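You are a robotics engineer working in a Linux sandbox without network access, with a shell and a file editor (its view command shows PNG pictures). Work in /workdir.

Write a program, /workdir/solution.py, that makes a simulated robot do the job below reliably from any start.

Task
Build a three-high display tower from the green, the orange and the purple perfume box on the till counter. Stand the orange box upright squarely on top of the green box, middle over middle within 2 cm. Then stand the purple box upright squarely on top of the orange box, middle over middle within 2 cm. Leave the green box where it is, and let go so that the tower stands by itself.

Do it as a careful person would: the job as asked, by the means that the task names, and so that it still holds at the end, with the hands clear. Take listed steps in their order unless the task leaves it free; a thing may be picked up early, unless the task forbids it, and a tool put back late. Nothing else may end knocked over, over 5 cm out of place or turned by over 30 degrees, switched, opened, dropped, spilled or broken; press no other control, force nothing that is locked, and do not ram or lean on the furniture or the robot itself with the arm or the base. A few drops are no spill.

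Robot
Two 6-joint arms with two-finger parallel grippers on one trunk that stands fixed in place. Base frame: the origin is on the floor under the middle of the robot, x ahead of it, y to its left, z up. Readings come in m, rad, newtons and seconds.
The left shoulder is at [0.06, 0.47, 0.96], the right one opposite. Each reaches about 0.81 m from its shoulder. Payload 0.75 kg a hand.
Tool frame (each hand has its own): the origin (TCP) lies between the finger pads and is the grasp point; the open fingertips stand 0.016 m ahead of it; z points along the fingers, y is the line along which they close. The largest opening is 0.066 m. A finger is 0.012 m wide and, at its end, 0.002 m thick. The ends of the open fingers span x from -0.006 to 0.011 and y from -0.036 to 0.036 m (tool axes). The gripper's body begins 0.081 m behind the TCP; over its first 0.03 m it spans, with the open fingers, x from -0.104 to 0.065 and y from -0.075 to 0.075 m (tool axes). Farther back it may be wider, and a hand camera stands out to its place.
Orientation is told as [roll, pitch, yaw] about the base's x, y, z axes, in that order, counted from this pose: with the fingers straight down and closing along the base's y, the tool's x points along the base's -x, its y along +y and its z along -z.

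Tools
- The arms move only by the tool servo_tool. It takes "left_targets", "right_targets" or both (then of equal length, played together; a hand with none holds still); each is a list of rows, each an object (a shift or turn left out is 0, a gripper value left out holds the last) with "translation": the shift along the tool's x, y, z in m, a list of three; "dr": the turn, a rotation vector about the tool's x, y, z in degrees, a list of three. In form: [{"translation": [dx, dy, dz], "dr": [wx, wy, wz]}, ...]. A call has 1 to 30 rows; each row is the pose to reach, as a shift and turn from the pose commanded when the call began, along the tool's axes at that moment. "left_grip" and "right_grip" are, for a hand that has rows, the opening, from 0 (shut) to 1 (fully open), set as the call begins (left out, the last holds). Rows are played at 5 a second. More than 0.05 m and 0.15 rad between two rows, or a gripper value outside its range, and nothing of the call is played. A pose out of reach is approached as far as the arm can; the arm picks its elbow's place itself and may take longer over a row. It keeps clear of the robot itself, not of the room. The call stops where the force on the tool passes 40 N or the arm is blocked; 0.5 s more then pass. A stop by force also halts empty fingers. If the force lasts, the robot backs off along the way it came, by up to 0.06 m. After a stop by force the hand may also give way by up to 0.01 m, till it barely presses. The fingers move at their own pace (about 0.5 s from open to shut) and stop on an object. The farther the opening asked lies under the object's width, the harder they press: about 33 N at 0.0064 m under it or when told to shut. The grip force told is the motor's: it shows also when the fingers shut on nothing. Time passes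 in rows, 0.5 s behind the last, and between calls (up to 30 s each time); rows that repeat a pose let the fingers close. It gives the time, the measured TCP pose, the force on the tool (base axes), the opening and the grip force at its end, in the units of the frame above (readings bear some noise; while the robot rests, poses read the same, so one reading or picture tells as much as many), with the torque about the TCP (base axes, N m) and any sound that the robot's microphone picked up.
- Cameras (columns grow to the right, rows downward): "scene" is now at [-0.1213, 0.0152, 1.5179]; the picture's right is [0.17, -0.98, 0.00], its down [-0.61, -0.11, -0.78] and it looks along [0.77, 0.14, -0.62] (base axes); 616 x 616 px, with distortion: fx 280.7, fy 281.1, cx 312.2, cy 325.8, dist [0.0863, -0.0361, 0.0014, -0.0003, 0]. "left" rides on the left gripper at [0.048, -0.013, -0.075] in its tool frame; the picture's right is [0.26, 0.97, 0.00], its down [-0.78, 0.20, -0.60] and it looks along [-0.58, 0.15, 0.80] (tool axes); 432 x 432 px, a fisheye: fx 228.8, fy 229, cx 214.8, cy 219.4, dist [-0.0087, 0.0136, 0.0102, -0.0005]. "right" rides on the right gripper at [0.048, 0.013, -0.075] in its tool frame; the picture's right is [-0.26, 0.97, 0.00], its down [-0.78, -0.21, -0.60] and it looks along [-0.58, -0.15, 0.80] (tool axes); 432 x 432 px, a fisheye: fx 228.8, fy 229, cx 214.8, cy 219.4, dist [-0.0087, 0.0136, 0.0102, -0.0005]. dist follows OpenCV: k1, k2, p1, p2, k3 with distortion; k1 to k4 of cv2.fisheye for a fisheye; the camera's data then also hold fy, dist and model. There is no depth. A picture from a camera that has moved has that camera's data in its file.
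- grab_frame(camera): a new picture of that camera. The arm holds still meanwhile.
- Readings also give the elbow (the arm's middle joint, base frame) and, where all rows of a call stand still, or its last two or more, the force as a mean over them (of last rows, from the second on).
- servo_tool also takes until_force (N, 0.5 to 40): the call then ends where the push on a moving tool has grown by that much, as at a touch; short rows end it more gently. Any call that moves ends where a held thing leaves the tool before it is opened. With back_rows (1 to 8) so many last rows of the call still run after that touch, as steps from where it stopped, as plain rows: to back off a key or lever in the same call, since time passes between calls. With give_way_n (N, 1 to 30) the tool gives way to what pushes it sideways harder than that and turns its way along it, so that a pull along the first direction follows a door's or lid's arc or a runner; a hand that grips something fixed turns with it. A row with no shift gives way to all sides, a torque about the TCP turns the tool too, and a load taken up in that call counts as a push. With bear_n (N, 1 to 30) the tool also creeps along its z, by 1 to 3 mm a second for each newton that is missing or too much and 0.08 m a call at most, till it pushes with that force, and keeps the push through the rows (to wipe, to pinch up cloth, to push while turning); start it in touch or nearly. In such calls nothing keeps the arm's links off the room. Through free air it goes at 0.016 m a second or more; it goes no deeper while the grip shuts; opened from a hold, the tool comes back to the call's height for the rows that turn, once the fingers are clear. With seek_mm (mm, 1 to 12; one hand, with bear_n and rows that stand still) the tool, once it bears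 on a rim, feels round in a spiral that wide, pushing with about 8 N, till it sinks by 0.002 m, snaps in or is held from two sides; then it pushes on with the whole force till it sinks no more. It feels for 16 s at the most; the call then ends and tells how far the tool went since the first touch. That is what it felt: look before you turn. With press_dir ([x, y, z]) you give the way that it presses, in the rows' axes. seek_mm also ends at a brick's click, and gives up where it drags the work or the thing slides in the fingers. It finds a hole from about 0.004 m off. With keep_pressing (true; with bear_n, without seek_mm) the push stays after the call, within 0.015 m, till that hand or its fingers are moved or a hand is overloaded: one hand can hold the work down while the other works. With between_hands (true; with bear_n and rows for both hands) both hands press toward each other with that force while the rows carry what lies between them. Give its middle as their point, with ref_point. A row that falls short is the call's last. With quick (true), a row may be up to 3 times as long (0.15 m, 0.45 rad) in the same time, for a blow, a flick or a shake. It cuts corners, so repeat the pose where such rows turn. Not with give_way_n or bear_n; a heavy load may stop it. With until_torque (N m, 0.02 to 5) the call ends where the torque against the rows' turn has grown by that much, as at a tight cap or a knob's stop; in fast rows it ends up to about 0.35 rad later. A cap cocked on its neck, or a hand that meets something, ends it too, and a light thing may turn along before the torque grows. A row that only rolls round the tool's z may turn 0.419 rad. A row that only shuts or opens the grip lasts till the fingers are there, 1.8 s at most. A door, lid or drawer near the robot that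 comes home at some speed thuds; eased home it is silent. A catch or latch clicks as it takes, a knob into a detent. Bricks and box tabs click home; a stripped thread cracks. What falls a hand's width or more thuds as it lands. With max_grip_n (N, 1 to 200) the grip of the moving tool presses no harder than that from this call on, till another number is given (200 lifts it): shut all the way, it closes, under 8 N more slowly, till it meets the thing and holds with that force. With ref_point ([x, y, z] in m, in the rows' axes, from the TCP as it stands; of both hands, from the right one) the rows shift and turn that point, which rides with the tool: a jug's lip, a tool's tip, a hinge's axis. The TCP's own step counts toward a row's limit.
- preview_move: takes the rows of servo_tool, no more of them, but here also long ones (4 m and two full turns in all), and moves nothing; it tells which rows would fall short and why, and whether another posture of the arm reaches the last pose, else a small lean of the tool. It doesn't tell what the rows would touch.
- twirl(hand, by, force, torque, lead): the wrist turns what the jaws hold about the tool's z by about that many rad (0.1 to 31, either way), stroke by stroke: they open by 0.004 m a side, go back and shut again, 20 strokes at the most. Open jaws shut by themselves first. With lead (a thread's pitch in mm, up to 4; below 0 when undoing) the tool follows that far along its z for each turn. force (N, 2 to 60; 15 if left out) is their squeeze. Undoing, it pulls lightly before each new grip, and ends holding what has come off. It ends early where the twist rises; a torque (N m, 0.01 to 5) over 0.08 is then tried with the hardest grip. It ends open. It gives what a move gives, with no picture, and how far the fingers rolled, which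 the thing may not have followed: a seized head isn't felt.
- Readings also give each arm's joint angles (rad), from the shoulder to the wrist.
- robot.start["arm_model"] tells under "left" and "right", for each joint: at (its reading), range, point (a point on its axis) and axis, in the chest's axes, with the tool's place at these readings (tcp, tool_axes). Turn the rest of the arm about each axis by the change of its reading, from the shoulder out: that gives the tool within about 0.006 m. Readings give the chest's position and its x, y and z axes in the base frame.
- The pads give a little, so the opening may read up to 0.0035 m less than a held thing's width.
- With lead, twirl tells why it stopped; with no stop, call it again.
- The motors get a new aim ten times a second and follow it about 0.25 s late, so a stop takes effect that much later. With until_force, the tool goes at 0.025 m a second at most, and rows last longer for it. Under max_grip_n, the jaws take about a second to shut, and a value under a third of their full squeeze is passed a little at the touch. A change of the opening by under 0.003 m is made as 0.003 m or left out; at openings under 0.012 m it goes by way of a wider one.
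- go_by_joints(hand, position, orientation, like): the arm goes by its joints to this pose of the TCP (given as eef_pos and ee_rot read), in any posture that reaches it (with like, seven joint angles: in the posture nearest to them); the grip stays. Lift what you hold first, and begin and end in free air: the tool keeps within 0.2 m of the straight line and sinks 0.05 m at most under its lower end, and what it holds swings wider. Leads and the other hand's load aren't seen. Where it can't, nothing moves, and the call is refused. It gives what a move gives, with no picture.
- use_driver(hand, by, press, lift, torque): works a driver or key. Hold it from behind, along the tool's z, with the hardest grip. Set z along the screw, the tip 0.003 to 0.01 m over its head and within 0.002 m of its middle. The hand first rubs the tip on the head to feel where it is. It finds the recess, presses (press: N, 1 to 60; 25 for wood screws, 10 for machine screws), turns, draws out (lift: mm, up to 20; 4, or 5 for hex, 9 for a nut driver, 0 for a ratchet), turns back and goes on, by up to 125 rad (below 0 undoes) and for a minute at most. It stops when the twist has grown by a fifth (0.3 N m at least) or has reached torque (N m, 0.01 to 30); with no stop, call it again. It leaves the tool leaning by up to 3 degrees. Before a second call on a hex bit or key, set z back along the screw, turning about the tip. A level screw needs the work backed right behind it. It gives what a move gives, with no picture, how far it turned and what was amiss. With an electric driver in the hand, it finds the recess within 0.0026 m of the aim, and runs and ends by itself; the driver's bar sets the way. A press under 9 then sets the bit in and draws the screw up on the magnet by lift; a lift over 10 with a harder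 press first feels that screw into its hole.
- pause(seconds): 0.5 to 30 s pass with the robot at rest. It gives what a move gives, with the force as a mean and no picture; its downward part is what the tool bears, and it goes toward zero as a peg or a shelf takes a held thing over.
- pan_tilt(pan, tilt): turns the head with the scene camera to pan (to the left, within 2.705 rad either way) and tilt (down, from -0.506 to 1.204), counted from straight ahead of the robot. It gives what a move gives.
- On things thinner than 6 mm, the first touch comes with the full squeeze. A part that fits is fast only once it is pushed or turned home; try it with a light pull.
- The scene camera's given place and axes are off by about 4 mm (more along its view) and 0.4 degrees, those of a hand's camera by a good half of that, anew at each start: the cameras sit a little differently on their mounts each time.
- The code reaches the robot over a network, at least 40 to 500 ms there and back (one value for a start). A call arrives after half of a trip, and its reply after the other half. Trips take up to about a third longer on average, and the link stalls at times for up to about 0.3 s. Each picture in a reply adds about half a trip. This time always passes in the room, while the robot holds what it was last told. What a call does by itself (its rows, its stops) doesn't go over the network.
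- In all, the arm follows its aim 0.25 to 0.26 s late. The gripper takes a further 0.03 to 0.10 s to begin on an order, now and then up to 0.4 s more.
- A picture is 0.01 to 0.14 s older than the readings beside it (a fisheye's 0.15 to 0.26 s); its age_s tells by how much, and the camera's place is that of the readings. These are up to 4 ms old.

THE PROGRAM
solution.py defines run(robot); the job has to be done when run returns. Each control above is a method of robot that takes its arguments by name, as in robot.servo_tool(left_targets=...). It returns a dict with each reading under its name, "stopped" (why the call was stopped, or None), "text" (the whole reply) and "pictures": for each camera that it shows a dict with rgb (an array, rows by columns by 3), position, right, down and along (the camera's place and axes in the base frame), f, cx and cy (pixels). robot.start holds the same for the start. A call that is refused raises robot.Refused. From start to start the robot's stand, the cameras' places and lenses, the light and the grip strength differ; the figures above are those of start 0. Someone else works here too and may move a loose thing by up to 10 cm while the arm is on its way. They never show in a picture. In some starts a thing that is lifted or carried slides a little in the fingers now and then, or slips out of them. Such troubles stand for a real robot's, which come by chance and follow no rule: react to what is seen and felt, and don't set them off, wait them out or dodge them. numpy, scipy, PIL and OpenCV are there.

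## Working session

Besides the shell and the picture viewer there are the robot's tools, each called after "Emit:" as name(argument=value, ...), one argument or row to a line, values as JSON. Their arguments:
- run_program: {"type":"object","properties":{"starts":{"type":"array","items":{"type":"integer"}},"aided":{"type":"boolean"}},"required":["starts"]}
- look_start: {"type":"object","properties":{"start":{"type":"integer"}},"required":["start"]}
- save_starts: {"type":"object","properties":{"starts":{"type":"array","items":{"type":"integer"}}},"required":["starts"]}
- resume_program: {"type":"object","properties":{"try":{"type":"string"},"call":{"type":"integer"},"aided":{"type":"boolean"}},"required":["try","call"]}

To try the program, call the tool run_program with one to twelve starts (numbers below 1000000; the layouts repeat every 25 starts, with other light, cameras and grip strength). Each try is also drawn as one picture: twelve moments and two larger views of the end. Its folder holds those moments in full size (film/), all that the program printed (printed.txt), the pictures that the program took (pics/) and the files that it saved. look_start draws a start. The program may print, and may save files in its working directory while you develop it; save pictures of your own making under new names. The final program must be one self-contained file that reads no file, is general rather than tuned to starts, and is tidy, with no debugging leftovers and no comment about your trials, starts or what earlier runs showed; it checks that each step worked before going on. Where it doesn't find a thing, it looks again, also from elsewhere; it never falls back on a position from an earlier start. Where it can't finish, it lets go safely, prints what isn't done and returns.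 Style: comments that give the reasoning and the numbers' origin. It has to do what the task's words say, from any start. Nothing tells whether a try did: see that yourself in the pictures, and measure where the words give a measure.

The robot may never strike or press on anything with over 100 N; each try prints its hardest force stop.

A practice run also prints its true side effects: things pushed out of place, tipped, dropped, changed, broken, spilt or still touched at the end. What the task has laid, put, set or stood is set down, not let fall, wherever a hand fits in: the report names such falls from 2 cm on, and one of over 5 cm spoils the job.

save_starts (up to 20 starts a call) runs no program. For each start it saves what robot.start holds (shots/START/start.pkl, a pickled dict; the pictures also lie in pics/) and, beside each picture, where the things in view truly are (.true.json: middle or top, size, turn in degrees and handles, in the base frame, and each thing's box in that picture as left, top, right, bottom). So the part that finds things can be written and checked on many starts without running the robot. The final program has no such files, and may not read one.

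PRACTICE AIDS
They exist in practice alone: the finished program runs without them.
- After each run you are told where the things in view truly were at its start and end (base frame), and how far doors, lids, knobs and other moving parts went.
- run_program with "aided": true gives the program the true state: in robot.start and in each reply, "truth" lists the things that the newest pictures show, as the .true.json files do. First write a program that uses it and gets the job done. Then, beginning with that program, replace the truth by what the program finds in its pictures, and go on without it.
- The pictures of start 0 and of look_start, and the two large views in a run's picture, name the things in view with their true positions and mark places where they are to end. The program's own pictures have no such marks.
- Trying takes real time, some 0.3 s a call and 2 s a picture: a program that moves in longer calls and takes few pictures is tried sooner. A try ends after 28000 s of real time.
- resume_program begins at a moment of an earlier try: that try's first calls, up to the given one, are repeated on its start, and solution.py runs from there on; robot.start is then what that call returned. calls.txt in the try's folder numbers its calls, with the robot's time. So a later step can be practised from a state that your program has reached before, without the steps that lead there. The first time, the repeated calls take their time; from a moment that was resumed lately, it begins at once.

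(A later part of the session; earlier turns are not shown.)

Emit:
run_program(
  starts=[0,1,2,5,7,10,12,13,16,17,20],
)

```text
start 0: the program ran to its end; ended at 179 s after 107 calls; force stops 0; side effects: none; picture: runs/012_start0/film.png
truly, at the start (base frame, m): perfume box middle [0.5, -0.13, 0.947], turned 0.0 degrees; perfume box middle [0.54, 0.01, 0.962], turned 0.0 degrees; perfume box middle [0.5, 0.15, 0.947], turned 0.0 degrees; till total key middle [0.53, 0.56, 1.004], slid to -0.0 (shut 0.0, open 0.004); banknote middle [0.45, -0.51, 0.9], its own corners [[0.416, -0.44, 0.9], [0.416, -0.58, 0.9], [0.484, -0.58, 0.9], [0.484, -0.44, 0.9]], 100% lying open; bank card middle [0.45, -0.32, 0.904], turned -85.0 degrees; till void key middle [0.58, 0.56, 1.004], slid to -0.0 (shut 0.0, open 0.004); change mat middle [0.45, -0.32, 0.902], turned -90.0 degrees; banknote middle [0.45, -0.68, 0.9], its own corners [[0.416, -0.61, 0.9], [0.416, -0.75, 0.9], [0.484, -0.75, 0.9], [0.484, -0.61, 0.9]], 100% lying open; till no sale key middle [0.63, 0.56, 1.004], slid to -0.0 (shut 0.0, open 0.004); cash drawer middle [0.606, 0.53, 0.932], slid to 0.0 (shut 0.0, open 0.22); coin middle [0.43, -0.21, 0.901], turned -90.0 degrees
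truly, at the end (base frame, m): perfume box middle [0.54, 0.008, 1.072], turned -1.0 degrees; perfume box middle [0.54, 0.01, 0.962], turned 0.0 degrees; perfume box middle [0.539, 0.006, 1.167], turned -2.0 degrees; till total key middle [0.53, 0.56, 1.004], slid to -0.0 (shut 0.0, open 0.004); banknote middle [0.45, -0.51, 0.9], its own corners [[0.416, -0.44, 0.9], [0.416, -0.58, 0.9], [0.484, -0.58, 0.9], [0.484, -0.44, 0.9]], 100% lying open; till void key middle [0.58, 0.56, 1.004], slid to -0.0 (shut 0.0, open 0.004); bank card middle [0.45, -0.32, 0.904], turned -85.0 degrees; change mat middle [0.45, -0.32, 0.902], turned -90.0 degrees; till no sale key middle [0.63, 0.56, 1.004], slid to -0.0 (shut 0.0, open 0.004); banknote middle [0.45, -0.68, 0.9], its own corners [[0.416, -0.61, 0.9], [0.416, -0.75, 0.9], [0.484, -0.75, 0.9], [0.484, -0.61, 0.9]], 100% lying open; cash drawer middle [0.606, 0.53, 0.932], slid to 0.0 (shut 0.0, open 0.22); coin middle [0.43, -0.21, 0.901], turned -90.0 degrees
truly, parts that move: till total key slides from 0 (shut) to 4 (open) mm: -0 at the start, -0 to -0 on the way, -0 at the end; till void key slides from 0 (shut) to 4 (open) mm: -0 at the start, -0 to -0 on the way, -0 at the end; till no sale key slides from 0 (shut) to 4 (open) mm: -0 at the start, -0 to -0 on the way, -0 at the end; cash drawer slides from 0 (shut) to 220 (open) mm: 0 at the start, 0 to 0 on the way, 0 at the end; card terminal enter key slides from 0 (shut) to 4 (open) mm: -0 at the start, -0 to -0 on the way, -0 at the end; card terminal nine key slides from 0 (shut) to 4 (open) mm: -0 at the start, -0 to -0 on the way, -0 at the end; card terminal six key slides from 0 (shut) to 4 (open) mm: -0 at the start, -0 to -0 on the way, -0 at the end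; card terminal three key slides from 0 (shut) to 4 (open) mm: -0 at the start, -0 to -0 on the way, -0 at the end
FAULT green_late purple [-19.  22.]
Starting over, as the hand camera does not show the green box where it should be.
Starting over, as the purple box has slid in the fingers.
The orange box stands on the green one, 4 mm off its middle.
The purple box stands on the orange one, 6 mm off its middle.

start 1: the program ran to its end; ended at 111 s after 75 calls; force stops 0; side effects: none; picture: runs/012_start1/film.png
truly, at the start (base frame, m): perfume box middle [0.5, -0.08, 0.947], turned 0.0 degrees; perfume box middle [0.54, 0.06, 0.962], turned 0.0 degrees; perfume box middle [0.5, 0.2, 0.947], turned 0.0 degrees; banknote middle [0.45, -0.46, 0.9], its own corners [[0.416, -0.39, 0.9], [0.416, -0.53, 0.9], [0.484, -0.53, 0.9], [0.484, -0.39, 0.9]], 100% lying open; till total key middle [0.53, 0.61, 1.004], slid to -0.0 (shut 0.0, open 0.004); banknote middle [0.45, -0.63, 0.9], its own corners [[0.416, -0.56, 0.9], [0.416, -0.7, 0.9], [0.484, -0.7, 0.9], [0.484, -0.56, 0.9]], 100% lying open; till void key middle [0.58, 0.61, 1.004], slid to -0.0 (shut 0.0, open 0.004); bank card middle [0.45, -0.27, 0.904], turned -85.0 degrees; change mat middle [0.45, -0.27, 0.902], turned -90.0 degrees; till no sale key middle [0.63, 0.61, 1.004], slid to -0.0 (shut 0.0, open 0.004); cash drawer middle [0.606, 0.58, 0.932], slid to 0.0 (shut 0.0, open 0.22); coin middle [0.43, -0.16, 0.901], turned -90.0 degrees
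truly, at the end (base frame, m): perfume box middle [0.54, 0.061, 1.072], turned 0.0 degrees; perfume box middle [0.54, 0.06, 0.962], turned 0.0 degrees; perfume box middle [0.54, 0.061, 1.167], turned 0.0 degrees; till total key middle [0.53, 0.61, 1.004], slid to -0.0 (shut 0.0, open 0.004); banknote middle [0.45, -0.46, 0.9], its own corners [[0.416, -0.39, 0.9], [0.416, -0.53, 0.9], [0.484, -0.53, 0.9], [0.484, -0.39, 0.9]], 100% lying open; till void key middle [0.58, 0.61, 1.004], slid to -0.0 (shut 0.0, open 0.004); banknote middle [0.45, -0.63, 0.9], its own corners [[0.416, -0.56, 0.9], [0.416, -0.7, 0.9], [0.484, -0.7, 0.9], [0.484, -0.56, 0.9]], 100% lying open; bank card middle [0.45, -0.27, 0.904], turned -85.0 degrees; change mat middle [0.45, -0.27, 0.902], turned -90.0 degrees; till no sale key middle [0.63, 0.61, 1.004], slid to -0.0 (shut 0.0, open 0.004); cash drawer middle [0.606, 0.58, 0.932], slid to 0.0 (shut 0.0, open 0.22)
truly, parts that move: till total key slides from 0 (shut) to 4 (open) mm: -0 at the start, -0 to -0 on the way, -0 at the end; till void key slides from 0 (shut) to 4 (open) mm: -0 at the start, -0 to -0 on the way, -0 at the end; till no sale key slides from 0 (shut) to 4 (open) mm: -0 at the start, -0 to -0 on the way, -0 at the end; cash drawer slides from 0 (shut) to 220 (open) mm: 0 at the start, 0 to 0 on the way, 0 at the end; tag deactivator power switch turns from 0 (shut) to 50 (open) degrees: -0 at the start, -0 to -0 on the way, -0 at the end; card terminal enter key slides from 0 (shut) to 4 (open) mm: -0 at the start, -0 to -0 on the way, -0 at the end; card terminal zero key slides from 0 (shut) to 4 (open) mm: -0 at the start, -0 to -0 on the way, -0 at the end; card terminal nine key slides from 0 (shut) to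 4 (open) mm: -0 at the start, -0 to -0 on the way, -0 at the end
FAULT green_early orange [-57.  40.]
Starting over, as the hand camera does not show the green box where it should be.
The orange box stands on the green one, 4 mm off its middle.
The purple box stands on the orange one, 5 mm off its middle.

start 2: the program ran to its end; ended at 177 s after 106 calls; force stops 0; side effects: none; picture: runs/012_start2/film.png
truly, at the start (base frame, m): perfume box middle [0.4, -0.18, 0.947], turned 0.0 degrees; perfume box middle [0.44, -0.04, 0.962], turned 0.0 degrees; perfume box middle [0.4, 0.1, 0.947], turned 0.0 degrees; till total key middle [0.43, 0.51, 1.004], slid to -0.0 (shut 0.0, open 0.004); till void key middle [0.48, 0.51, 1.004], slid to -0.0 (shut 0.0, open 0.004); till no sale key middle [0.53, 0.51, 1.004], slid to -0.0 (shut 0.0, open 0.004); cash drawer middle [0.506, 0.48, 0.932], slid to 0.0 (shut 0.0, open 0.22); coin middle [0.33, -0.26, 0.901], turned -90.0 degrees; bank card middle [0.35, -0.37, 0.904], turned -85.0 degrees; change mat middle [0.35, -0.37, 0.902], turned -90.0 degrees; till roll middle [0.6, 0.605, 1.027], turned -90.0 degrees; till middle [0.57, 0.48, 1.015], turned -90.0 degrees; tag deactivator power switch middle [0.595, -0.18, 0.934], turned to -0.0 degrees (shut 0.0, open 50.0); calculator middle [0.38, 0.8, 0.91], turned -90.0 degrees
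truly, at the end (base frame, m): perfume box middle [0.443, -0.035, 1.072], turned 0.0 degrees; perfume box middle [0.44, -0.04, 0.962], turned 0.0 degrees; perfume box middle [0.443, -0.035, 1.167], turned 0.0 degrees; till total key middle [0.43, 0.51, 1.004], slid to -0.0 (shut 0.0, open 0.004); till void key middle [0.48, 0.51, 1.004], slid to -0.0 (shut 0.0, open 0.004); till no sale key middle [0.53, 0.51, 1.004], slid to -0.0 (shut 0.0, open 0.004); bank card middle [0.35, -0.37, 0.904], turned -85.0 degrees; banknote middle [0.35, -0.56, 0.9], its own corners [[0.316, -0.49, 0.9], [0.316, -0.63, 0.9], [0.384, -0.63, 0.9], [0.384, -0.49, 0.9]], 100% lying open; change mat middle [0.35, -0.37, 0.902], turned -90.0 degrees; cash drawer middle [0.506, 0.48, 0.932], slid to 0.0 (shut 0.0, open 0.22); till roll middle [0.6, 0.605, 1.027], turned -90.0 degrees; coin middle [0.33, -0.26, 0.901], turned -90.0 degrees; till middle [0.57, 0.48, 1.015], turned -90.0 degrees; banknote middle [0.35, -0.73, 0.9], its own corners [[0.316, -0.66, 0.9], [0.316, -0.8, 0.9], [0.384, -0.8, 0.9], [0.384, -0.66, 0.9]], 100% lying open
truly, parts that move: till total key slides from 0 (shut) to 4 (open) mm: -0 at the start, -0 to -0 on the way, -0 at the end; till void key slides from 0 (shut) to 4 (open) mm: -0 at the start, -0 to -0 on the way, -0 at the end; till no sale key slides from 0 (shut) to 4 (open) mm: -0 at the start, -0 to -0 on the way, -0 at the end; cash drawer slides from 0 (shut) to 220 (open) mm: 0 at the start, 0 to 0 on the way, 0 at the end; tag deactivator power switch turns from 0 (shut) to 50 (open) degrees: -0 at the start, -0 to -0 on the way, -0 at the end; card terminal enter key slides from 0 (shut) to 4 (open) mm: -0 at the start, -0 to -0 on the way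, -0 at the end; card terminal zero key slides from 0 (shut) to 4 (open) mm: -0 at the start, -0 to -0 on the way, -0 at the end; card terminal nine key slides from 0 (shut) to 4 (open) mm: -0 at the start, -0 to -0 on the way, -0 at the end
FAULT abort purple [-11. -46.]
Starting over, as INJECTED.
The orange box stands on the green one, 6 mm off its middle.
The purple box stands on the orange one, 2 mm off its middle.

start 5: the program ran to its end; ended at 129 s after 88 calls; force stops 0; side effects: none; picture: runs/012_start5/film.png
truly, at the start (base frame, m): perfume box middle [0.4, -0.18, 0.947], turned 0.0 degrees; perfume box middle [0.44, -0.04, 0.962], turned 0.0 degrees; perfume box middle [0.4, 0.1, 0.947], turned 0.0 degrees; till total key middle [0.43, 0.51, 1.004], slid to -0.0 (shut 0.0, open 0.004); till void key middle [0.48, 0.51, 1.004], slid to -0.0 (shut 0.0, open 0.004); till no sale key middle [0.53, 0.51, 1.004], slid to -0.0 (shut 0.0, open 0.004); cash drawer middle [0.506, 0.48, 0.932], slid to 0.0 (shut 0.0, open 0.22); coin middle [0.33, -0.26, 0.901], turned -90.0 degrees; bank card middle [0.35, -0.37, 0.904], turned -85.0 degrees; change mat middle [0.35, -0.37, 0.902], turned -90.0 degrees; till roll middle [0.6, 0.605, 1.027], turned -90.0 degrees; till middle [0.57, 0.48, 1.015], turned -90.0 degrees; tag deactivator power switch middle [0.595, -0.18, 0.934], turned to -0.0 degrees (shut 0.0, open 50.0); calculator middle [0.38, 0.8, 0.91], turned -90.0 degrees
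truly, at the end (base frame, m): perfume box middle [0.443, -0.035, 1.072], turned 0.0 degrees; perfume box middle [0.44, -0.04, 0.962], turned 0.0 degrees; perfume box middle [0.444, -0.036, 1.167], turned -1.0 degrees; till total key middle [0.43, 0.51, 1.004], slid to -0.0 (shut 0.0, open 0.004); till void key middle [0.48, 0.51, 1.004], slid to -0.0 (shut 0.0, open 0.004); till no sale key middle [0.53, 0.51, 1.004], slid to -0.0 (shut 0.0, open 0.004); bank card middle [0.35, -0.37, 0.904], turned -85.0 degrees; banknote middle [0.35, -0.56, 0.9], its own corners [[0.316, -0.49, 0.9], [0.316, -0.63, 0.9], [0.384, -0.63, 0.9], [0.384, -0.49, 0.9]], 100% lying open; change mat middle [0.35, -0.37, 0.902], turned -90.0 degrees; cash drawer middle [0.506, 0.48, 0.932], slid to 0.0 (shut 0.0, open 0.22); till roll middle [0.6, 0.605, 1.027], turned -90.0 degrees; coin middle [0.33, -0.26, 0.901], turned -90.0 degrees; till middle [0.57, 0.48, 1.015], turned -90.0 degrees; banknote middle [0.35, -0.73, 0.9], its own corners [[0.316, -0.66, 0.9], [0.316, -0.8, 0.9], [0.384, -0.8, 0.9], [0.384, -0.66, 0.9]], 100% lying open
truly, parts that move: till total key slides from 0 (shut) to 4 (open) mm: -0 at the start, -0 to -0 on the way, -0 at the end; till void key slides from 0 (shut) to 4 (open) mm: -0 at the start, -0 to -0 on the way, -0 at the end; till no sale key slides from 0 (shut) to 4 (open) mm: -0 at the start, -0 to -0 on the way, -0 at the end; cash drawer slides from 0 (shut) to 220 (open) mm: 0 at the start, 0 to 0 on the way, 0 at the end; tag deactivator power switch turns from 0 (shut) to 50 (open) degrees: -0 at the start, -0 to -0 on the way, -0 at the end; card terminal enter key slides from 0 (shut) to 4 (open) mm: -0 at the start, -0 to -0 on the way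, -0 at the end; card terminal zero key slides from 0 (shut) to 4 (open) mm: -0 at the start, -0 to -0 on the way, -0 at the end; card terminal nine key slides from 0 (shut) to 4 (open) mm: -0 at the start, -0 to -0 on the way, -0 at the end
FAULT green_late orange [-20.   9.]
Starting over, as the hand camera does not show the green box where it should be.
The orange box stands on the green one, 4 mm off its middle.
The purple box stands on the orange one, 5 mm off its middle.

start 7: the program ran to its end; ended at 152 s after 93 calls; force stops 0; side effects: none; picture: runs/012_start7/film.png
truly, at the start (base frame, m): perfume box middle [0.5, -0.08, 0.947], turned 0.0 degrees; perfume box middle [0.54, 0.06, 0.962], turned 0.0 degrees; perfume box middle [0.5, 0.2, 0.947], turned 0.0 degrees; banknote middle [0.45, -0.46, 0.9], its own corners [[0.416, -0.39, 0.9], [0.416, -0.53, 0.9], [0.484, -0.53, 0.9], [0.484, -0.39, 0.9]], 100% lying open; till total key middle [0.53, 0.61, 1.004], slid to -0.0 (shut 0.0, open 0.004); banknote middle [0.45, -0.63, 0.9], its own corners [[0.416, -0.56, 0.9], [0.416, -0.7, 0.9], [0.484, -0.7, 0.9], [0.484, -0.56, 0.9]], 100% lying open; till void key middle [0.58, 0.61, 1.004], slid to -0.0 (shut 0.0, open 0.004); bank card middle [0.45, -0.27, 0.904], turned -85.0 degrees; change mat middle [0.45, -0.27, 0.902], turned -90.0 degrees; till no sale key middle [0.63, 0.61, 1.004], slid to -0.0 (shut 0.0, open 0.004); cash drawer middle [0.606, 0.58, 0.932], slid to 0.0 (shut 0.0, open 0.22); coin middle [0.43, -0.16, 0.901], turned -90.0 degrees
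truly, at the end (base frame, m): perfume box middle [0.543, 0.059, 1.072], turned 1.0 degrees; perfume box middle [0.54, 0.06, 0.962], turned 0.0 degrees; perfume box middle [0.543, 0.06, 1.167], turned 1.0 degrees; till total key middle [0.53, 0.61, 1.004], slid to -0.0 (shut 0.0, open 0.004); banknote middle [0.45, -0.46, 0.9], its own corners [[0.416, -0.39, 0.9], [0.416, -0.53, 0.9], [0.484, -0.53, 0.9], [0.484, -0.39, 0.9]], 100% lying open; till void key middle [0.58, 0.61, 1.004], slid to -0.0 (shut 0.0, open 0.004); banknote middle [0.45, -0.63, 0.9], its own corners [[0.416, -0.56, 0.9], [0.416, -0.7, 0.9], [0.484, -0.7, 0.9], [0.484, -0.56, 0.9]], 100% lying open; bank card middle [0.45, -0.27, 0.904], turned -85.0 degrees; change mat middle [0.45, -0.27, 0.902], turned -90.0 degrees; till no sale key middle [0.63, 0.61, 1.004], slid to -0.0 (shut 0.0, open 0.004); cash drawer middle [0.606, 0.58, 0.932], slid to 0.0 (shut 0.0, open 0.22)
truly, parts that move: till total key slides from 0 (shut) to 4 (open) mm: -0 at the start, -0 to -0 on the way, -0 at the end; till void key slides from 0 (shut) to 4 (open) mm: -0 at the start, -0 to -0 on the way, -0 at the end; till no sale key slides from 0 (shut) to 4 (open) mm: -0 at the start, -0 to -0 on the way, -0 at the end; cash drawer slides from 0 (shut) to 220 (open) mm: 0 at the start, 0 to 0 on the way, 0 at the end; tag deactivator power switch turns from 0 (shut) to 50 (open) degrees: -0 at the start, -0 to -0 on the way, -0 at the end; card terminal enter key slides from 0 (shut) to 4 (open) mm: -0 at the start, -0 to -0 on the way, -0 at the end; card terminal zero key slides from 0 (shut) to 4 (open) mm: -0 at the start, -0 to -0 on the way, -0 at the end; card terminal clear key slides from 0 (shut)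 to 4 (open) mm: -0 at the start, -0 to -0 on the way, -0 at the end
FAULT offset orange [-61.  16.]
The orange box stands on the green one, 1 mm off its middle.
The purple box stands on the orange one, 4 mm off its middle.

start 10: the program ran to its end; ended at 194 s after 113 calls; force stops 0; side effects: none; picture: runs/012_start10/film.png
truly, at the start (base frame, m): perfume box middle [0.5, -0.08, 0.947], turned 0.0 degrees; perfume box middle [0.54, 0.06, 0.962], turned 0.0 degrees; perfume box middle [0.5, 0.2, 0.947], turned 0.0 degrees; banknote middle [0.45, -0.46, 0.9], its own corners [[0.416, -0.39, 0.9], [0.416, -0.53, 0.9], [0.484, -0.53, 0.9], [0.484, -0.39, 0.9]], 100% lying open; banknote middle [0.45, -0.63, 0.9], its own corners [[0.416, -0.56, 0.9], [0.416, -0.7, 0.9], [0.484, -0.7, 0.9], [0.484, -0.56, 0.9]], 100% lying open; bank card middle [0.45, -0.27, 0.904], turned -85.0 degrees; change mat middle [0.45, -0.27, 0.902], turned -90.0 degrees; coin middle [0.43, -0.16, 0.901], turned -90.0 degrees
truly, at the end (base frame, m): perfume box middle [0.542, 0.061, 1.072], turned 0.0 degrees; perfume box middle [0.54, 0.06, 0.962], turned 0.0 degrees; perfume box middle [0.542, 0.064, 1.167], turned 1.0 degrees; till total key middle [0.53, 0.61, 1.004], slid to -0.0 (shut 0.0, open 0.004); banknote middle [0.45, -0.46, 0.9], its own corners [[0.416, -0.39, 0.9], [0.416, -0.53, 0.9], [0.484, -0.53, 0.9], [0.484, -0.39, 0.9]], 100% lying open; till void key middle [0.58, 0.61, 1.004], slid to -0.0 (shut 0.0, open 0.004); banknote middle [0.45, -0.63, 0.9], its own corners [[0.416, -0.56, 0.9], [0.416, -0.7, 0.9], [0.484, -0.7, 0.9], [0.484, -0.56, 0.9]], 100% lying open; bank card middle [0.45, -0.27, 0.904], turned -85.0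 degrees; change mat middle [0.45, -0.27, 0.902], turned -90.0 degrees; till no sale key middle [0.63, 0.61, 1.004], slid to -0.0 (shut 0.0, open 0.004); cash drawer middle [0.606, 0.58, 0.932], slid to 0.0 (shut 0.0, open 0.22)
truly, parts that move: till total key slides from 0 (shut) to 4 (open) mm: -0 at the start, -0 to -0 on the way, -0 at the end; till void key slides from 0 (shut) to 4 (open) mm: -0 at the start, -0 to -0 on the way, -0 at the end; till no sale key slides from 0 (shut) to 4 (open) mm: -0 at the start, -0 to -0 on the way, -0 at the end; cash drawer slides from 0 (shut) to 220 (open) mm: 0 at the start, 0 to 0 on the way, 0 at the end; tag deactivator power switch turns from 0 (shut) to 50 (open) degrees: -0 at the start, -0 to -0 on the way, -0 at the end; card terminal enter key slides from 0 (shut) to 4 (open) mm: -0 at the start, -0 to -0 on the way, -0 at the end; card terminal zero key slides from 0 (shut) to 4 (open) mm: -0 at the start, -0 to -0 on the way, -0 at the end; card terminal nine key slides from 0 (shut) to 4 (open) mm: -0 at the start, -0 to -0 on the way, -0 at the end
FAULT abort orange [-51.   4.]
Starting over, as the hand camera does not show the orange box where it should be.
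Once more, as INJECTED.
Starting over, as the hand camera does not show the orange box where it should be.
Once more, as the orange box does not come to rest on its seat.
The orange box stands on the green one, 4 mm off its middle.
The purple box stands on the orange one, 4 mm off its middle.

start 12: the program ran to its end; ended at 164 s after 106 calls; force stops 0; side effects: none; picture: runs/012_start12/film.png
truly, at the start (base frame, m): perfume box middle [0.5, -0.13, 0.947], turned 0.0 degrees; perfume box middle [0.54, 0.01, 0.962], turned 0.0 degrees; perfume box middle [0.5, 0.15, 0.947], turned 0.0 degrees; till total key middle [0.53, 0.56, 1.004], slid to -0.0 (shut 0.0, open 0.004); banknote middle [0.45, -0.51, 0.9], its own corners [[0.416, -0.44, 0.9], [0.416, -0.58, 0.9], [0.484, -0.58, 0.9], [0.484, -0.44, 0.9]], 100% lying open; bank card middle [0.45, -0.32, 0.904], turned -85.0 degrees; till void key middle [0.58, 0.56, 1.004], slid to -0.0 (shut 0.0, open 0.004); change mat middle [0.45, -0.32, 0.902], turned -90.0 degrees; banknote middle [0.45, -0.68, 0.9], its own corners [[0.416, -0.61, 0.9], [0.416, -0.75, 0.9], [0.484, -0.75, 0.9], [0.484, -0.61, 0.9]], 100% lying open; till no sale key middle [0.63, 0.56, 1.004], slid to -0.0 (shut 0.0, open 0.004); cash drawer middle [0.606, 0.53, 0.932], slid to 0.0 (shut 0.0, open 0.22); coin middle [0.43, -0.21, 0.901], turned -90.0 degrees
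truly, at the end (base frame, m): perfume box middle [0.541, 0.011, 1.072], turned 0.0 degrees; perfume box middle [0.54, 0.01, 0.962], turned 0.0 degrees; perfume box middle [0.546, 0.006, 1.167], turned -1.0 degrees; till total key middle [0.53, 0.56, 1.004], slid to -0.0 (shut 0.0, open 0.004); banknote middle [0.45, -0.51, 0.9], its own corners [[0.416, -0.44, 0.9], [0.416, -0.58, 0.9], [0.484, -0.58, 0.9], [0.484, -0.44, 0.9]], 100% lying open; till void key middle [0.58, 0.56, 1.004], slid to -0.0 (shut 0.0, open 0.004); bank card middle [0.45, -0.32, 0.904], turned -85.0 degrees; change mat middle [0.45, -0.32, 0.902], turned -90.0 degrees; till no sale key middle [0.63, 0.56, 1.004], slid to -0.0 (shut 0.0, open 0.004); banknote middle [0.45, -0.68, 0.9], its own corners [[0.416, -0.61, 0.9], [0.416, -0.75, 0.9], [0.484, -0.75, 0.9], [0.484, -0.61, 0.9]], 100% lying open; cash drawer middle [0.606, 0.53, 0.932], slid to 0.0 (shut 0.0, open 0.22); coin middle [0.43, -0.21, 0.901], turned -90.0 degrees
truly, parts that move: till total key slides from 0 (shut) to 4 (open) mm: -0 at the start, -0 to -0 on the way, -0 at the end; till void key slides from 0 (shut) to 4 (open) mm: -0 at the start, -0 to -0 on the way, -0 at the end; till no sale key slides from 0 (shut) to 4 (open) mm: -0 at the start, -0 to -0 on the way, -0 at the end; cash drawer slides from 0 (shut) to 220 (open) mm: 0 at the start, 0 to 0 on the way, 0 at the end; tag deactivator power switch turns from 0 (shut) to 50 (open) degrees: -0 at the start, -0 to -0 on the way, -0 at the end; card terminal zero key slides from 0 (shut) to 4 (open) mm: -0 at the start, -0 to -0 on the way, -0 at the end; card terminal clear key slides from 0 (shut) to 4 (open) mm: -0 at the start, -0 to -0 on the way,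 -0 at the end; card terminal eight key slides from 0 (shut) to 4 (open) mm: -0 at the start, -0 to -0 on the way, -0 at the end
FAULT abort purple [ 38. -12.]
Starting over, as INJECTED.
The orange box stands on the green one, 2 mm off its middle.
The purple box stands on the orange one, 13 mm off its middle.

start 13: the program ran to its end; ended at 158 s after 92 calls; force stops 0; side effects: none; picture: runs/012_start13/film.png
truly, at the start (base frame, m): perfume box middle [0.5, -0.08, 0.947], turned 0.0 degrees; perfume box middle [0.54, 0.06, 0.962], turned 0.0 degrees; perfume box middle [0.5, 0.2, 0.947], turned 0.0 degrees; banknote middle [0.45, -0.46, 0.9], its own corners [[0.416, -0.39, 0.9], [0.416, -0.53, 0.9], [0.484, -0.53, 0.9], [0.484, -0.39, 0.9]], 100% lying open; till total key middle [0.53, 0.61, 1.004], slid to -0.0 (shut 0.0, open 0.004); banknote middle [0.45, -0.63, 0.9], its own corners [[0.416, -0.56, 0.9], [0.416, -0.7, 0.9], [0.484, -0.7, 0.9], [0.484, -0.56, 0.9]], 100% lying open; till void key middle [0.58, 0.61, 1.004], slid to -0.0 (shut 0.0, open 0.004); bank card middle [0.45, -0.27, 0.904], turned -85.0 degrees; change mat middle [0.45, -0.27, 0.902], turned -90.0 degrees; till no sale key middle [0.63, 0.61, 1.004], slid to -0.0 (shut 0.0, open 0.004); cash drawer middle [0.606, 0.58, 0.932], slid to 0.0 (shut 0.0, open 0.22); coin middle [0.43, -0.16, 0.901], turned -90.0 degrees
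truly, at the end (base frame, m): perfume box middle [0.541, 0.062, 1.072], turned 1.0 degrees; perfume box middle [0.54, 0.06, 0.962], turned 0.0 degrees; perfume box middle [0.541, 0.064, 1.167], turned 0.0 degrees; till total key middle [0.53, 0.61, 1.004], slid to -0.0 (shut 0.0, open 0.004); banknote middle [0.45, -0.46, 0.9], its own corners [[0.416, -0.39, 0.9], [0.416, -0.53, 0.9], [0.484, -0.53, 0.9], [0.484, -0.39, 0.9]], 100% lying open; till void key middle [0.58, 0.61, 1.004], slid to -0.0 (shut 0.0, open 0.004); banknote middle [0.45, -0.63, 0.9], its own corners [[0.416, -0.56, 0.9], [0.416, -0.7, 0.9], [0.484, -0.7, 0.9], [0.484, -0.56, 0.9]], 100% lying open; bank card middle [0.45, -0.27, 0.904], turned -85.0 degrees; change mat middle [0.45, -0.27, 0.902], turned -90.0 degrees; till no sale key middle [0.63, 0.61, 1.004], slid to -0.0 (shut 0.0, open 0.004); cash drawer middle [0.606, 0.58, 0.932], slid to 0.0 (shut 0.0, open 0.22)
truly, parts that move: till total key slides from 0 (shut) to 4 (open) mm: -0 at the start, -0 to -0 on the way, -0 at the end; till void key slides from 0 (shut) to 4 (open) mm: -0 at the start, -0 to -0 on the way, -0 at the end; till no sale key slides from 0 (shut) to 4 (open) mm: -0 at the start, -0 to -0 on the way, -0 at the end; cash drawer slides from 0 (shut) to 220 (open) mm: 0 at the start, 0 to 0 on the way, 0 at the end; tag deactivator power switch turns from 0 (shut) to 50 (open) degrees: -0 at the start, -0 to -0 on the way, -0 at the end; card terminal enter key slides from 0 (shut) to 4 (open) mm: -0 at the start, -0 to -0 on the way, -0 at the end; card terminal zero key slides from 0 (shut) to 4 (open) mm: -0 at the start, -0 to -0 on the way, -0 at the end; card terminal nine key slides from 0 (shut)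 to 4 (open) mm: -0 at the start, -0 to -0 on the way, -0 at the end
FAULT offset purple [55. 57.]
The orange box stands on the green one, 4 mm off its middle.
The purple box stands on the orange one, 2 mm off its middle.

start 16: the program ran to its end; ended at 118 s after 73 calls; force stops 0; side effects: none; picture: runs/012_start16/film.png
truly, at the start (base frame, m): perfume box middle [0.4, -0.18, 0.947], turned 0.0 degrees; perfume box middle [0.44, -0.04, 0.962], turned 0.0 degrees; perfume box middle [0.4, 0.1, 0.947], turned 0.0 degrees; till total key middle [0.43, 0.51, 1.004], slid to -0.0 (shut 0.0, open 0.004); till void key middle [0.48, 0.51, 1.004], slid to -0.0 (shut 0.0, open 0.004); till no sale key middle [0.53, 0.51, 1.004], slid to -0.0 (shut 0.0, open 0.004); cash drawer middle [0.506, 0.48, 0.932], slid to 0.0 (shut 0.0, open 0.22); coin middle [0.33, -0.26, 0.901], turned -90.0 degrees; bank card middle [0.35, -0.37, 0.904], turned -85.0 degrees; change mat middle [0.35, -0.37, 0.902], turned -90.0 degrees; till roll middle [0.6, 0.605, 1.027], turned -90.0 degrees; till middle [0.57, 0.48, 1.015], turned -90.0 degrees; tag deactivator power switch middle [0.595, -0.18, 0.934], turned to -0.0 degrees (shut 0.0, open 50.0); calculator middle [0.38, 0.8, 0.91], turned -90.0 degrees
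truly, at the end (base frame, m): perfume box middle [0.438, -0.041, 1.072], turned 0.0 degrees; perfume box middle [0.44, -0.04, 0.962], turned 0.0 degrees; perfume box middle [0.439, -0.044, 1.167], turned 0.0 degrees; till total key middle [0.43, 0.51, 1.004], slid to -0.0 (shut 0.0, open 0.004); till void key middle [0.48, 0.51, 1.004], slid to -0.0 (shut 0.0, open 0.004); till no sale key middle [0.53, 0.51, 1.004], slid to -0.0 (shut 0.0, open 0.004); bank card middle [0.35, -0.37, 0.904], turned -85.0 degrees; banknote middle [0.35, -0.56, 0.9], its own corners [[0.316, -0.49, 0.9], [0.316, -0.63, 0.9], [0.384, -0.63, 0.9], [0.384, -0.49, 0.9]], 100% lying open; change mat middle [0.35, -0.37, 0.902], turned -90.0 degrees; cash drawer middle [0.506, 0.48, 0.932], slid to 0.0 (shut 0.0, open 0.22); till roll middle [0.6, 0.605, 1.027], turned -90.0 degrees; coin middle [0.33, -0.26, 0.901], turned -90.0 degrees; till middle [0.57, 0.48, 1.015], turned -90.0 degrees; banknote middle [0.35, -0.73, 0.9], its own corners [[0.316, -0.66, 0.9], [0.316, -0.8, 0.9], [0.384, -0.8, 0.9], [0.384, -0.66, 0.9]], 100% lying open
truly, parts that move: till total key slides from 0 (shut) to 4 (open) mm: -0 at the start, -0 to -0 on the way, -0 at the end; till void key slides from 0 (shut) to 4 (open) mm: -0 at the start, -0 to -0 on the way, -0 at the end; till no sale key slides from 0 (shut) to 4 (open) mm: -0 at the start, -0 to -0 on the way, -0 at the end; cash drawer slides from 0 (shut) to 220 (open) mm: 0 at the start, 0 to 0 on the way, 0 at the end; tag deactivator power switch turns from 0 (shut) to 50 (open) degrees: -0 at the start, -0 to -0 on the way, -0 at the end; card terminal enter key slides from 0 (shut) to 4 (open) mm: -0 at the start, -0 to -0 on the way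, -0 at the end; card terminal zero key slides from 0 (shut) to 4 (open) mm: -0 at the start, -0 to -0 on the way, -0 at the end; card terminal nine key slides from 0 (shut) to 4 (open) mm: -0 at the start, -0 to -0 on the way, -0 at the end
FAULT green_early orange [ 20. -13.]
Starting over, as the hand camera does not show the green box where it should be.
The orange box stands on the green one, 4 mm off its middle.
The purple box stands on the orange one, 4 mm off its middle.

start 17: the program ran to its end; ended at 142 s after 90 calls; force stops 0; side effects: none; picture: runs/012_start17/film.png
truly, at the start (base frame, m): perfume box middle [0.5, -0.08, 0.947], turned 0.0 degrees; perfume box middle [0.54, 0.06, 0.962], turned 0.0 degrees; perfume box middle [0.5, 0.2, 0.947], turned 0.0 degrees; banknote middle [0.45, -0.46, 0.9], its own corners [[0.416, -0.39, 0.9], [0.416, -0.53, 0.9], [0.484, -0.53, 0.9], [0.484, -0.39, 0.9]], 100% lying open; banknote middle [0.45, -0.63, 0.9], its own corners [[0.416, -0.56, 0.9], [0.416, -0.7, 0.9], [0.484, -0.7, 0.9], [0.484, -0.56, 0.9]], 100% lying open; bank card middle [0.45, -0.27, 0.904], turned -85.0 degrees; change mat middle [0.45, -0.27, 0.902], turned -90.0 degrees; coin middle [0.43, -0.16, 0.901], turned -90.0 degrees
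truly, at the end (base frame, m): perfume box middle [0.541, 0.061, 1.072], turned -1.0 degrees; perfume box middle [0.54, 0.06, 0.962], turned 0.0 degrees; perfume box middle [0.543, 0.062, 1.167], turned 0.0 degrees; till total key middle [0.53, 0.61, 1.004], slid to -0.0 (shut 0.0, open 0.004); banknote middle [0.45, -0.46, 0.9], its own corners [[0.416, -0.39, 0.9], [0.416, -0.53, 0.9], [0.484, -0.53, 0.9], [0.484, -0.39, 0.9]], 100% lying open; till void key middle [0.58, 0.61, 1.004], slid to -0.0 (shut 0.0, open 0.004); banknote middle [0.45, -0.63, 0.9], its own corners [[0.416, -0.56, 0.9], [0.416, -0.7, 0.9], [0.484, -0.7, 0.9], [0.484, -0.56, 0.9]], 100% lying open; bank card middle [0.45, -0.27, 0.904], turned -85.0 degrees; change mat middle [0.45, -0.27, 0.902], turned -90.0 degrees; till no sale key middle [0.63, 0.61, 1.004], slid to -0.0 (shut 0.0, open 0.004); cash drawer middle [0.606, 0.58, 0.932], slid to 0.0 (shut 0.0, open 0.22)
truly, parts that move: till void key slides from 0 (shut) to 4 (open) mm: -0 at the start, -0 to -0 on the way, -0 at the end; cash drawer slides from 0 (shut) to 220 (open) mm: 0 at the start, 0 to 0 on the way, 0 at the end; till total key slides from 0 (shut) to 4 (open) mm: -0 at the start, -0 to -0 on the way, -0 at the end; till no sale key slides from 0 (shut) to 4 (open) mm: -0 at the start, -0 to -0 on the way, -0 at the end; tag deactivator power switch turns from 0 (shut) to 50 (open) degrees: -0 at the start, -0 to -0 on the way, -0 at the end; card terminal enter key slides from 0 (shut) to 4 (open) mm: -0 at the start, -0 to -0 on the way, -0 at the end; card terminal zero key slides from 0 (shut) to 4 (open) mm: -0 at the start, -0 to -0 on the way, -0 at the end; card terminal nine key slides from 0 (shut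) to 4 (open) mm: -0 at the start, -0 to -0 on the way, -0 at the end
FAULT green_late orange [-19. -24.]
Starting over, as the hand camera does not show the green box where it should be.
The orange box stands on the green one, 2 mm off its middle.
The purple box stands on the orange one, 1 mm off its middle.

start 20: the program ran to its end; ended at 118 s after 77 calls; force stops 0; side effects: perfume tipped; picture: runs/012_start20/film.png
truly, at the start (base frame, m): perfume box middle [0.4, -0.18, 0.947], turned 0.0 degrees; perfume box middle [0.44, -0.04, 0.962], turned 0.0 degrees; perfume box middle [0.4, 0.1, 0.947], turned 0.0 degrees; till total key middle [0.43, 0.51, 1.004], slid to -0.0 (shut 0.0, open 0.004); till void key middle [0.48, 0.51, 1.004], slid to -0.0 (shut 0.0, open 0.004); till no sale key middle [0.53, 0.51, 1.004], slid to -0.0 (shut 0.0, open 0.004); cash drawer middle [0.506, 0.48, 0.932], slid to 0.0 (shut 0.0, open 0.22); coin middle [0.33, -0.26, 0.901], turned -90.0 degrees; till roll middle [0.6, 0.605, 1.027], turned -90.0 degrees; till middle [0.57, 0.48, 1.015], turned -90.0 degrees; bank card middle [0.35, -0.37, 0.904], turned -85.0 degrees; change mat middle [0.35, -0.37, 0.902], turned -90.0 degrees; calculator middle [0.38, 0.8, 0.91], turned -90.0 degrees; tag deactivator power switch middle [0.595, -0.18, 0.934], turned to -0.0 degrees (shut 0.0, open 50.0)
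truly, at the end (base frame, m): perfume box middle [0.367, -0.051, 0.921], turned 1.0 degrees; perfume box middle [0.44, -0.04, 0.962], turned 0.0 degrees; perfume box middle [0.4, 0.1, 0.947], turned 0.0 degrees; till total key middle [0.43, 0.51, 1.004], slid to -0.0 (shut 0.0, open 0.004); till void key middle [0.48, 0.51, 1.004], slid to -0.0 (shut 0.0, open 0.004); till no sale key middle [0.53, 0.51, 1.004], slid to -0.0 (shut 0.0, open 0.004); bank card middle [0.35, -0.37, 0.904], turned -85.0 degrees; banknote middle [0.35, -0.56, 0.9], its own corners [[0.316, -0.49, 0.9], [0.316, -0.63, 0.9], [0.384, -0.63, 0.9], [0.384, -0.49, 0.9]], 100% lying open; change mat middle [0.35, -0.37, 0.902], turned -90.0 degrees; cash drawer middle [0.506, 0.48, 0.932], slid to 0.0 (shut 0.0, open 0.22); till roll middle [0.6, 0.605, 1.027], turned -90.0 degrees; coin middle [0.33, -0.26, 0.901], turned -90.0 degrees; till middle [0.57, 0.48, 1.015], turned -90.0 degrees; banknote middle [0.35, -0.73, 0.9], its own corners [[0.316, -0.66, 0.9], [0.316, -0.8, 0.9], [0.384, -0.8, 0.9], [0.384, -0.66, 0.9]], 100% lying open
truly, parts that move: till total key slides from 0 (shut) to 4 (open) mm: -0 at the start, -0 to -0 on the way, -0 at the end; till void key slides from 0 (shut) to 4 (open) mm: -0 at the start, -0 to -0 on the way, -0 at the end; till no sale key slides from 0 (shut) to 4 (open) mm: -0 at the start, -0 to -0 on the way, -0 at the end; cash drawer slides from 0 (shut) to 220 (open) mm: 0 at the start, 0 to 0 on the way, 0 at the end; tag deactivator power switch turns from 0 (shut) to 50 (open) degrees: -0 at the start, -0 to -0 on the way, -0 at the end; card terminal seven key slides from 0 (shut) to 4 (open) mm: -0 at the start, -0 to -0 on the way, -0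 at the end; card terminal enter key slides from 0 (shut) to 4 (open) mm: -0 at the start, -0 to -0 on the way, -0 at the end; card terminal nine key slides from 0 (shut) to 4 (open) mm: -0 at the start, -0 to -0 on the way, -0 at the end
FAULT offset orange [-68.  12.]
Starting over, as the orange box has slid in the fingers.
Starting over, as the right arm was stopped in row 3 (right hand): the held thing left the tool; the commanded pose is now the measured one.
Giving up, as the green box is nowhere to be seen.
Not done: the orange box does not stand on the middle of the green one.
Not done: the purple box does not stand on the middle of the orange one.
```

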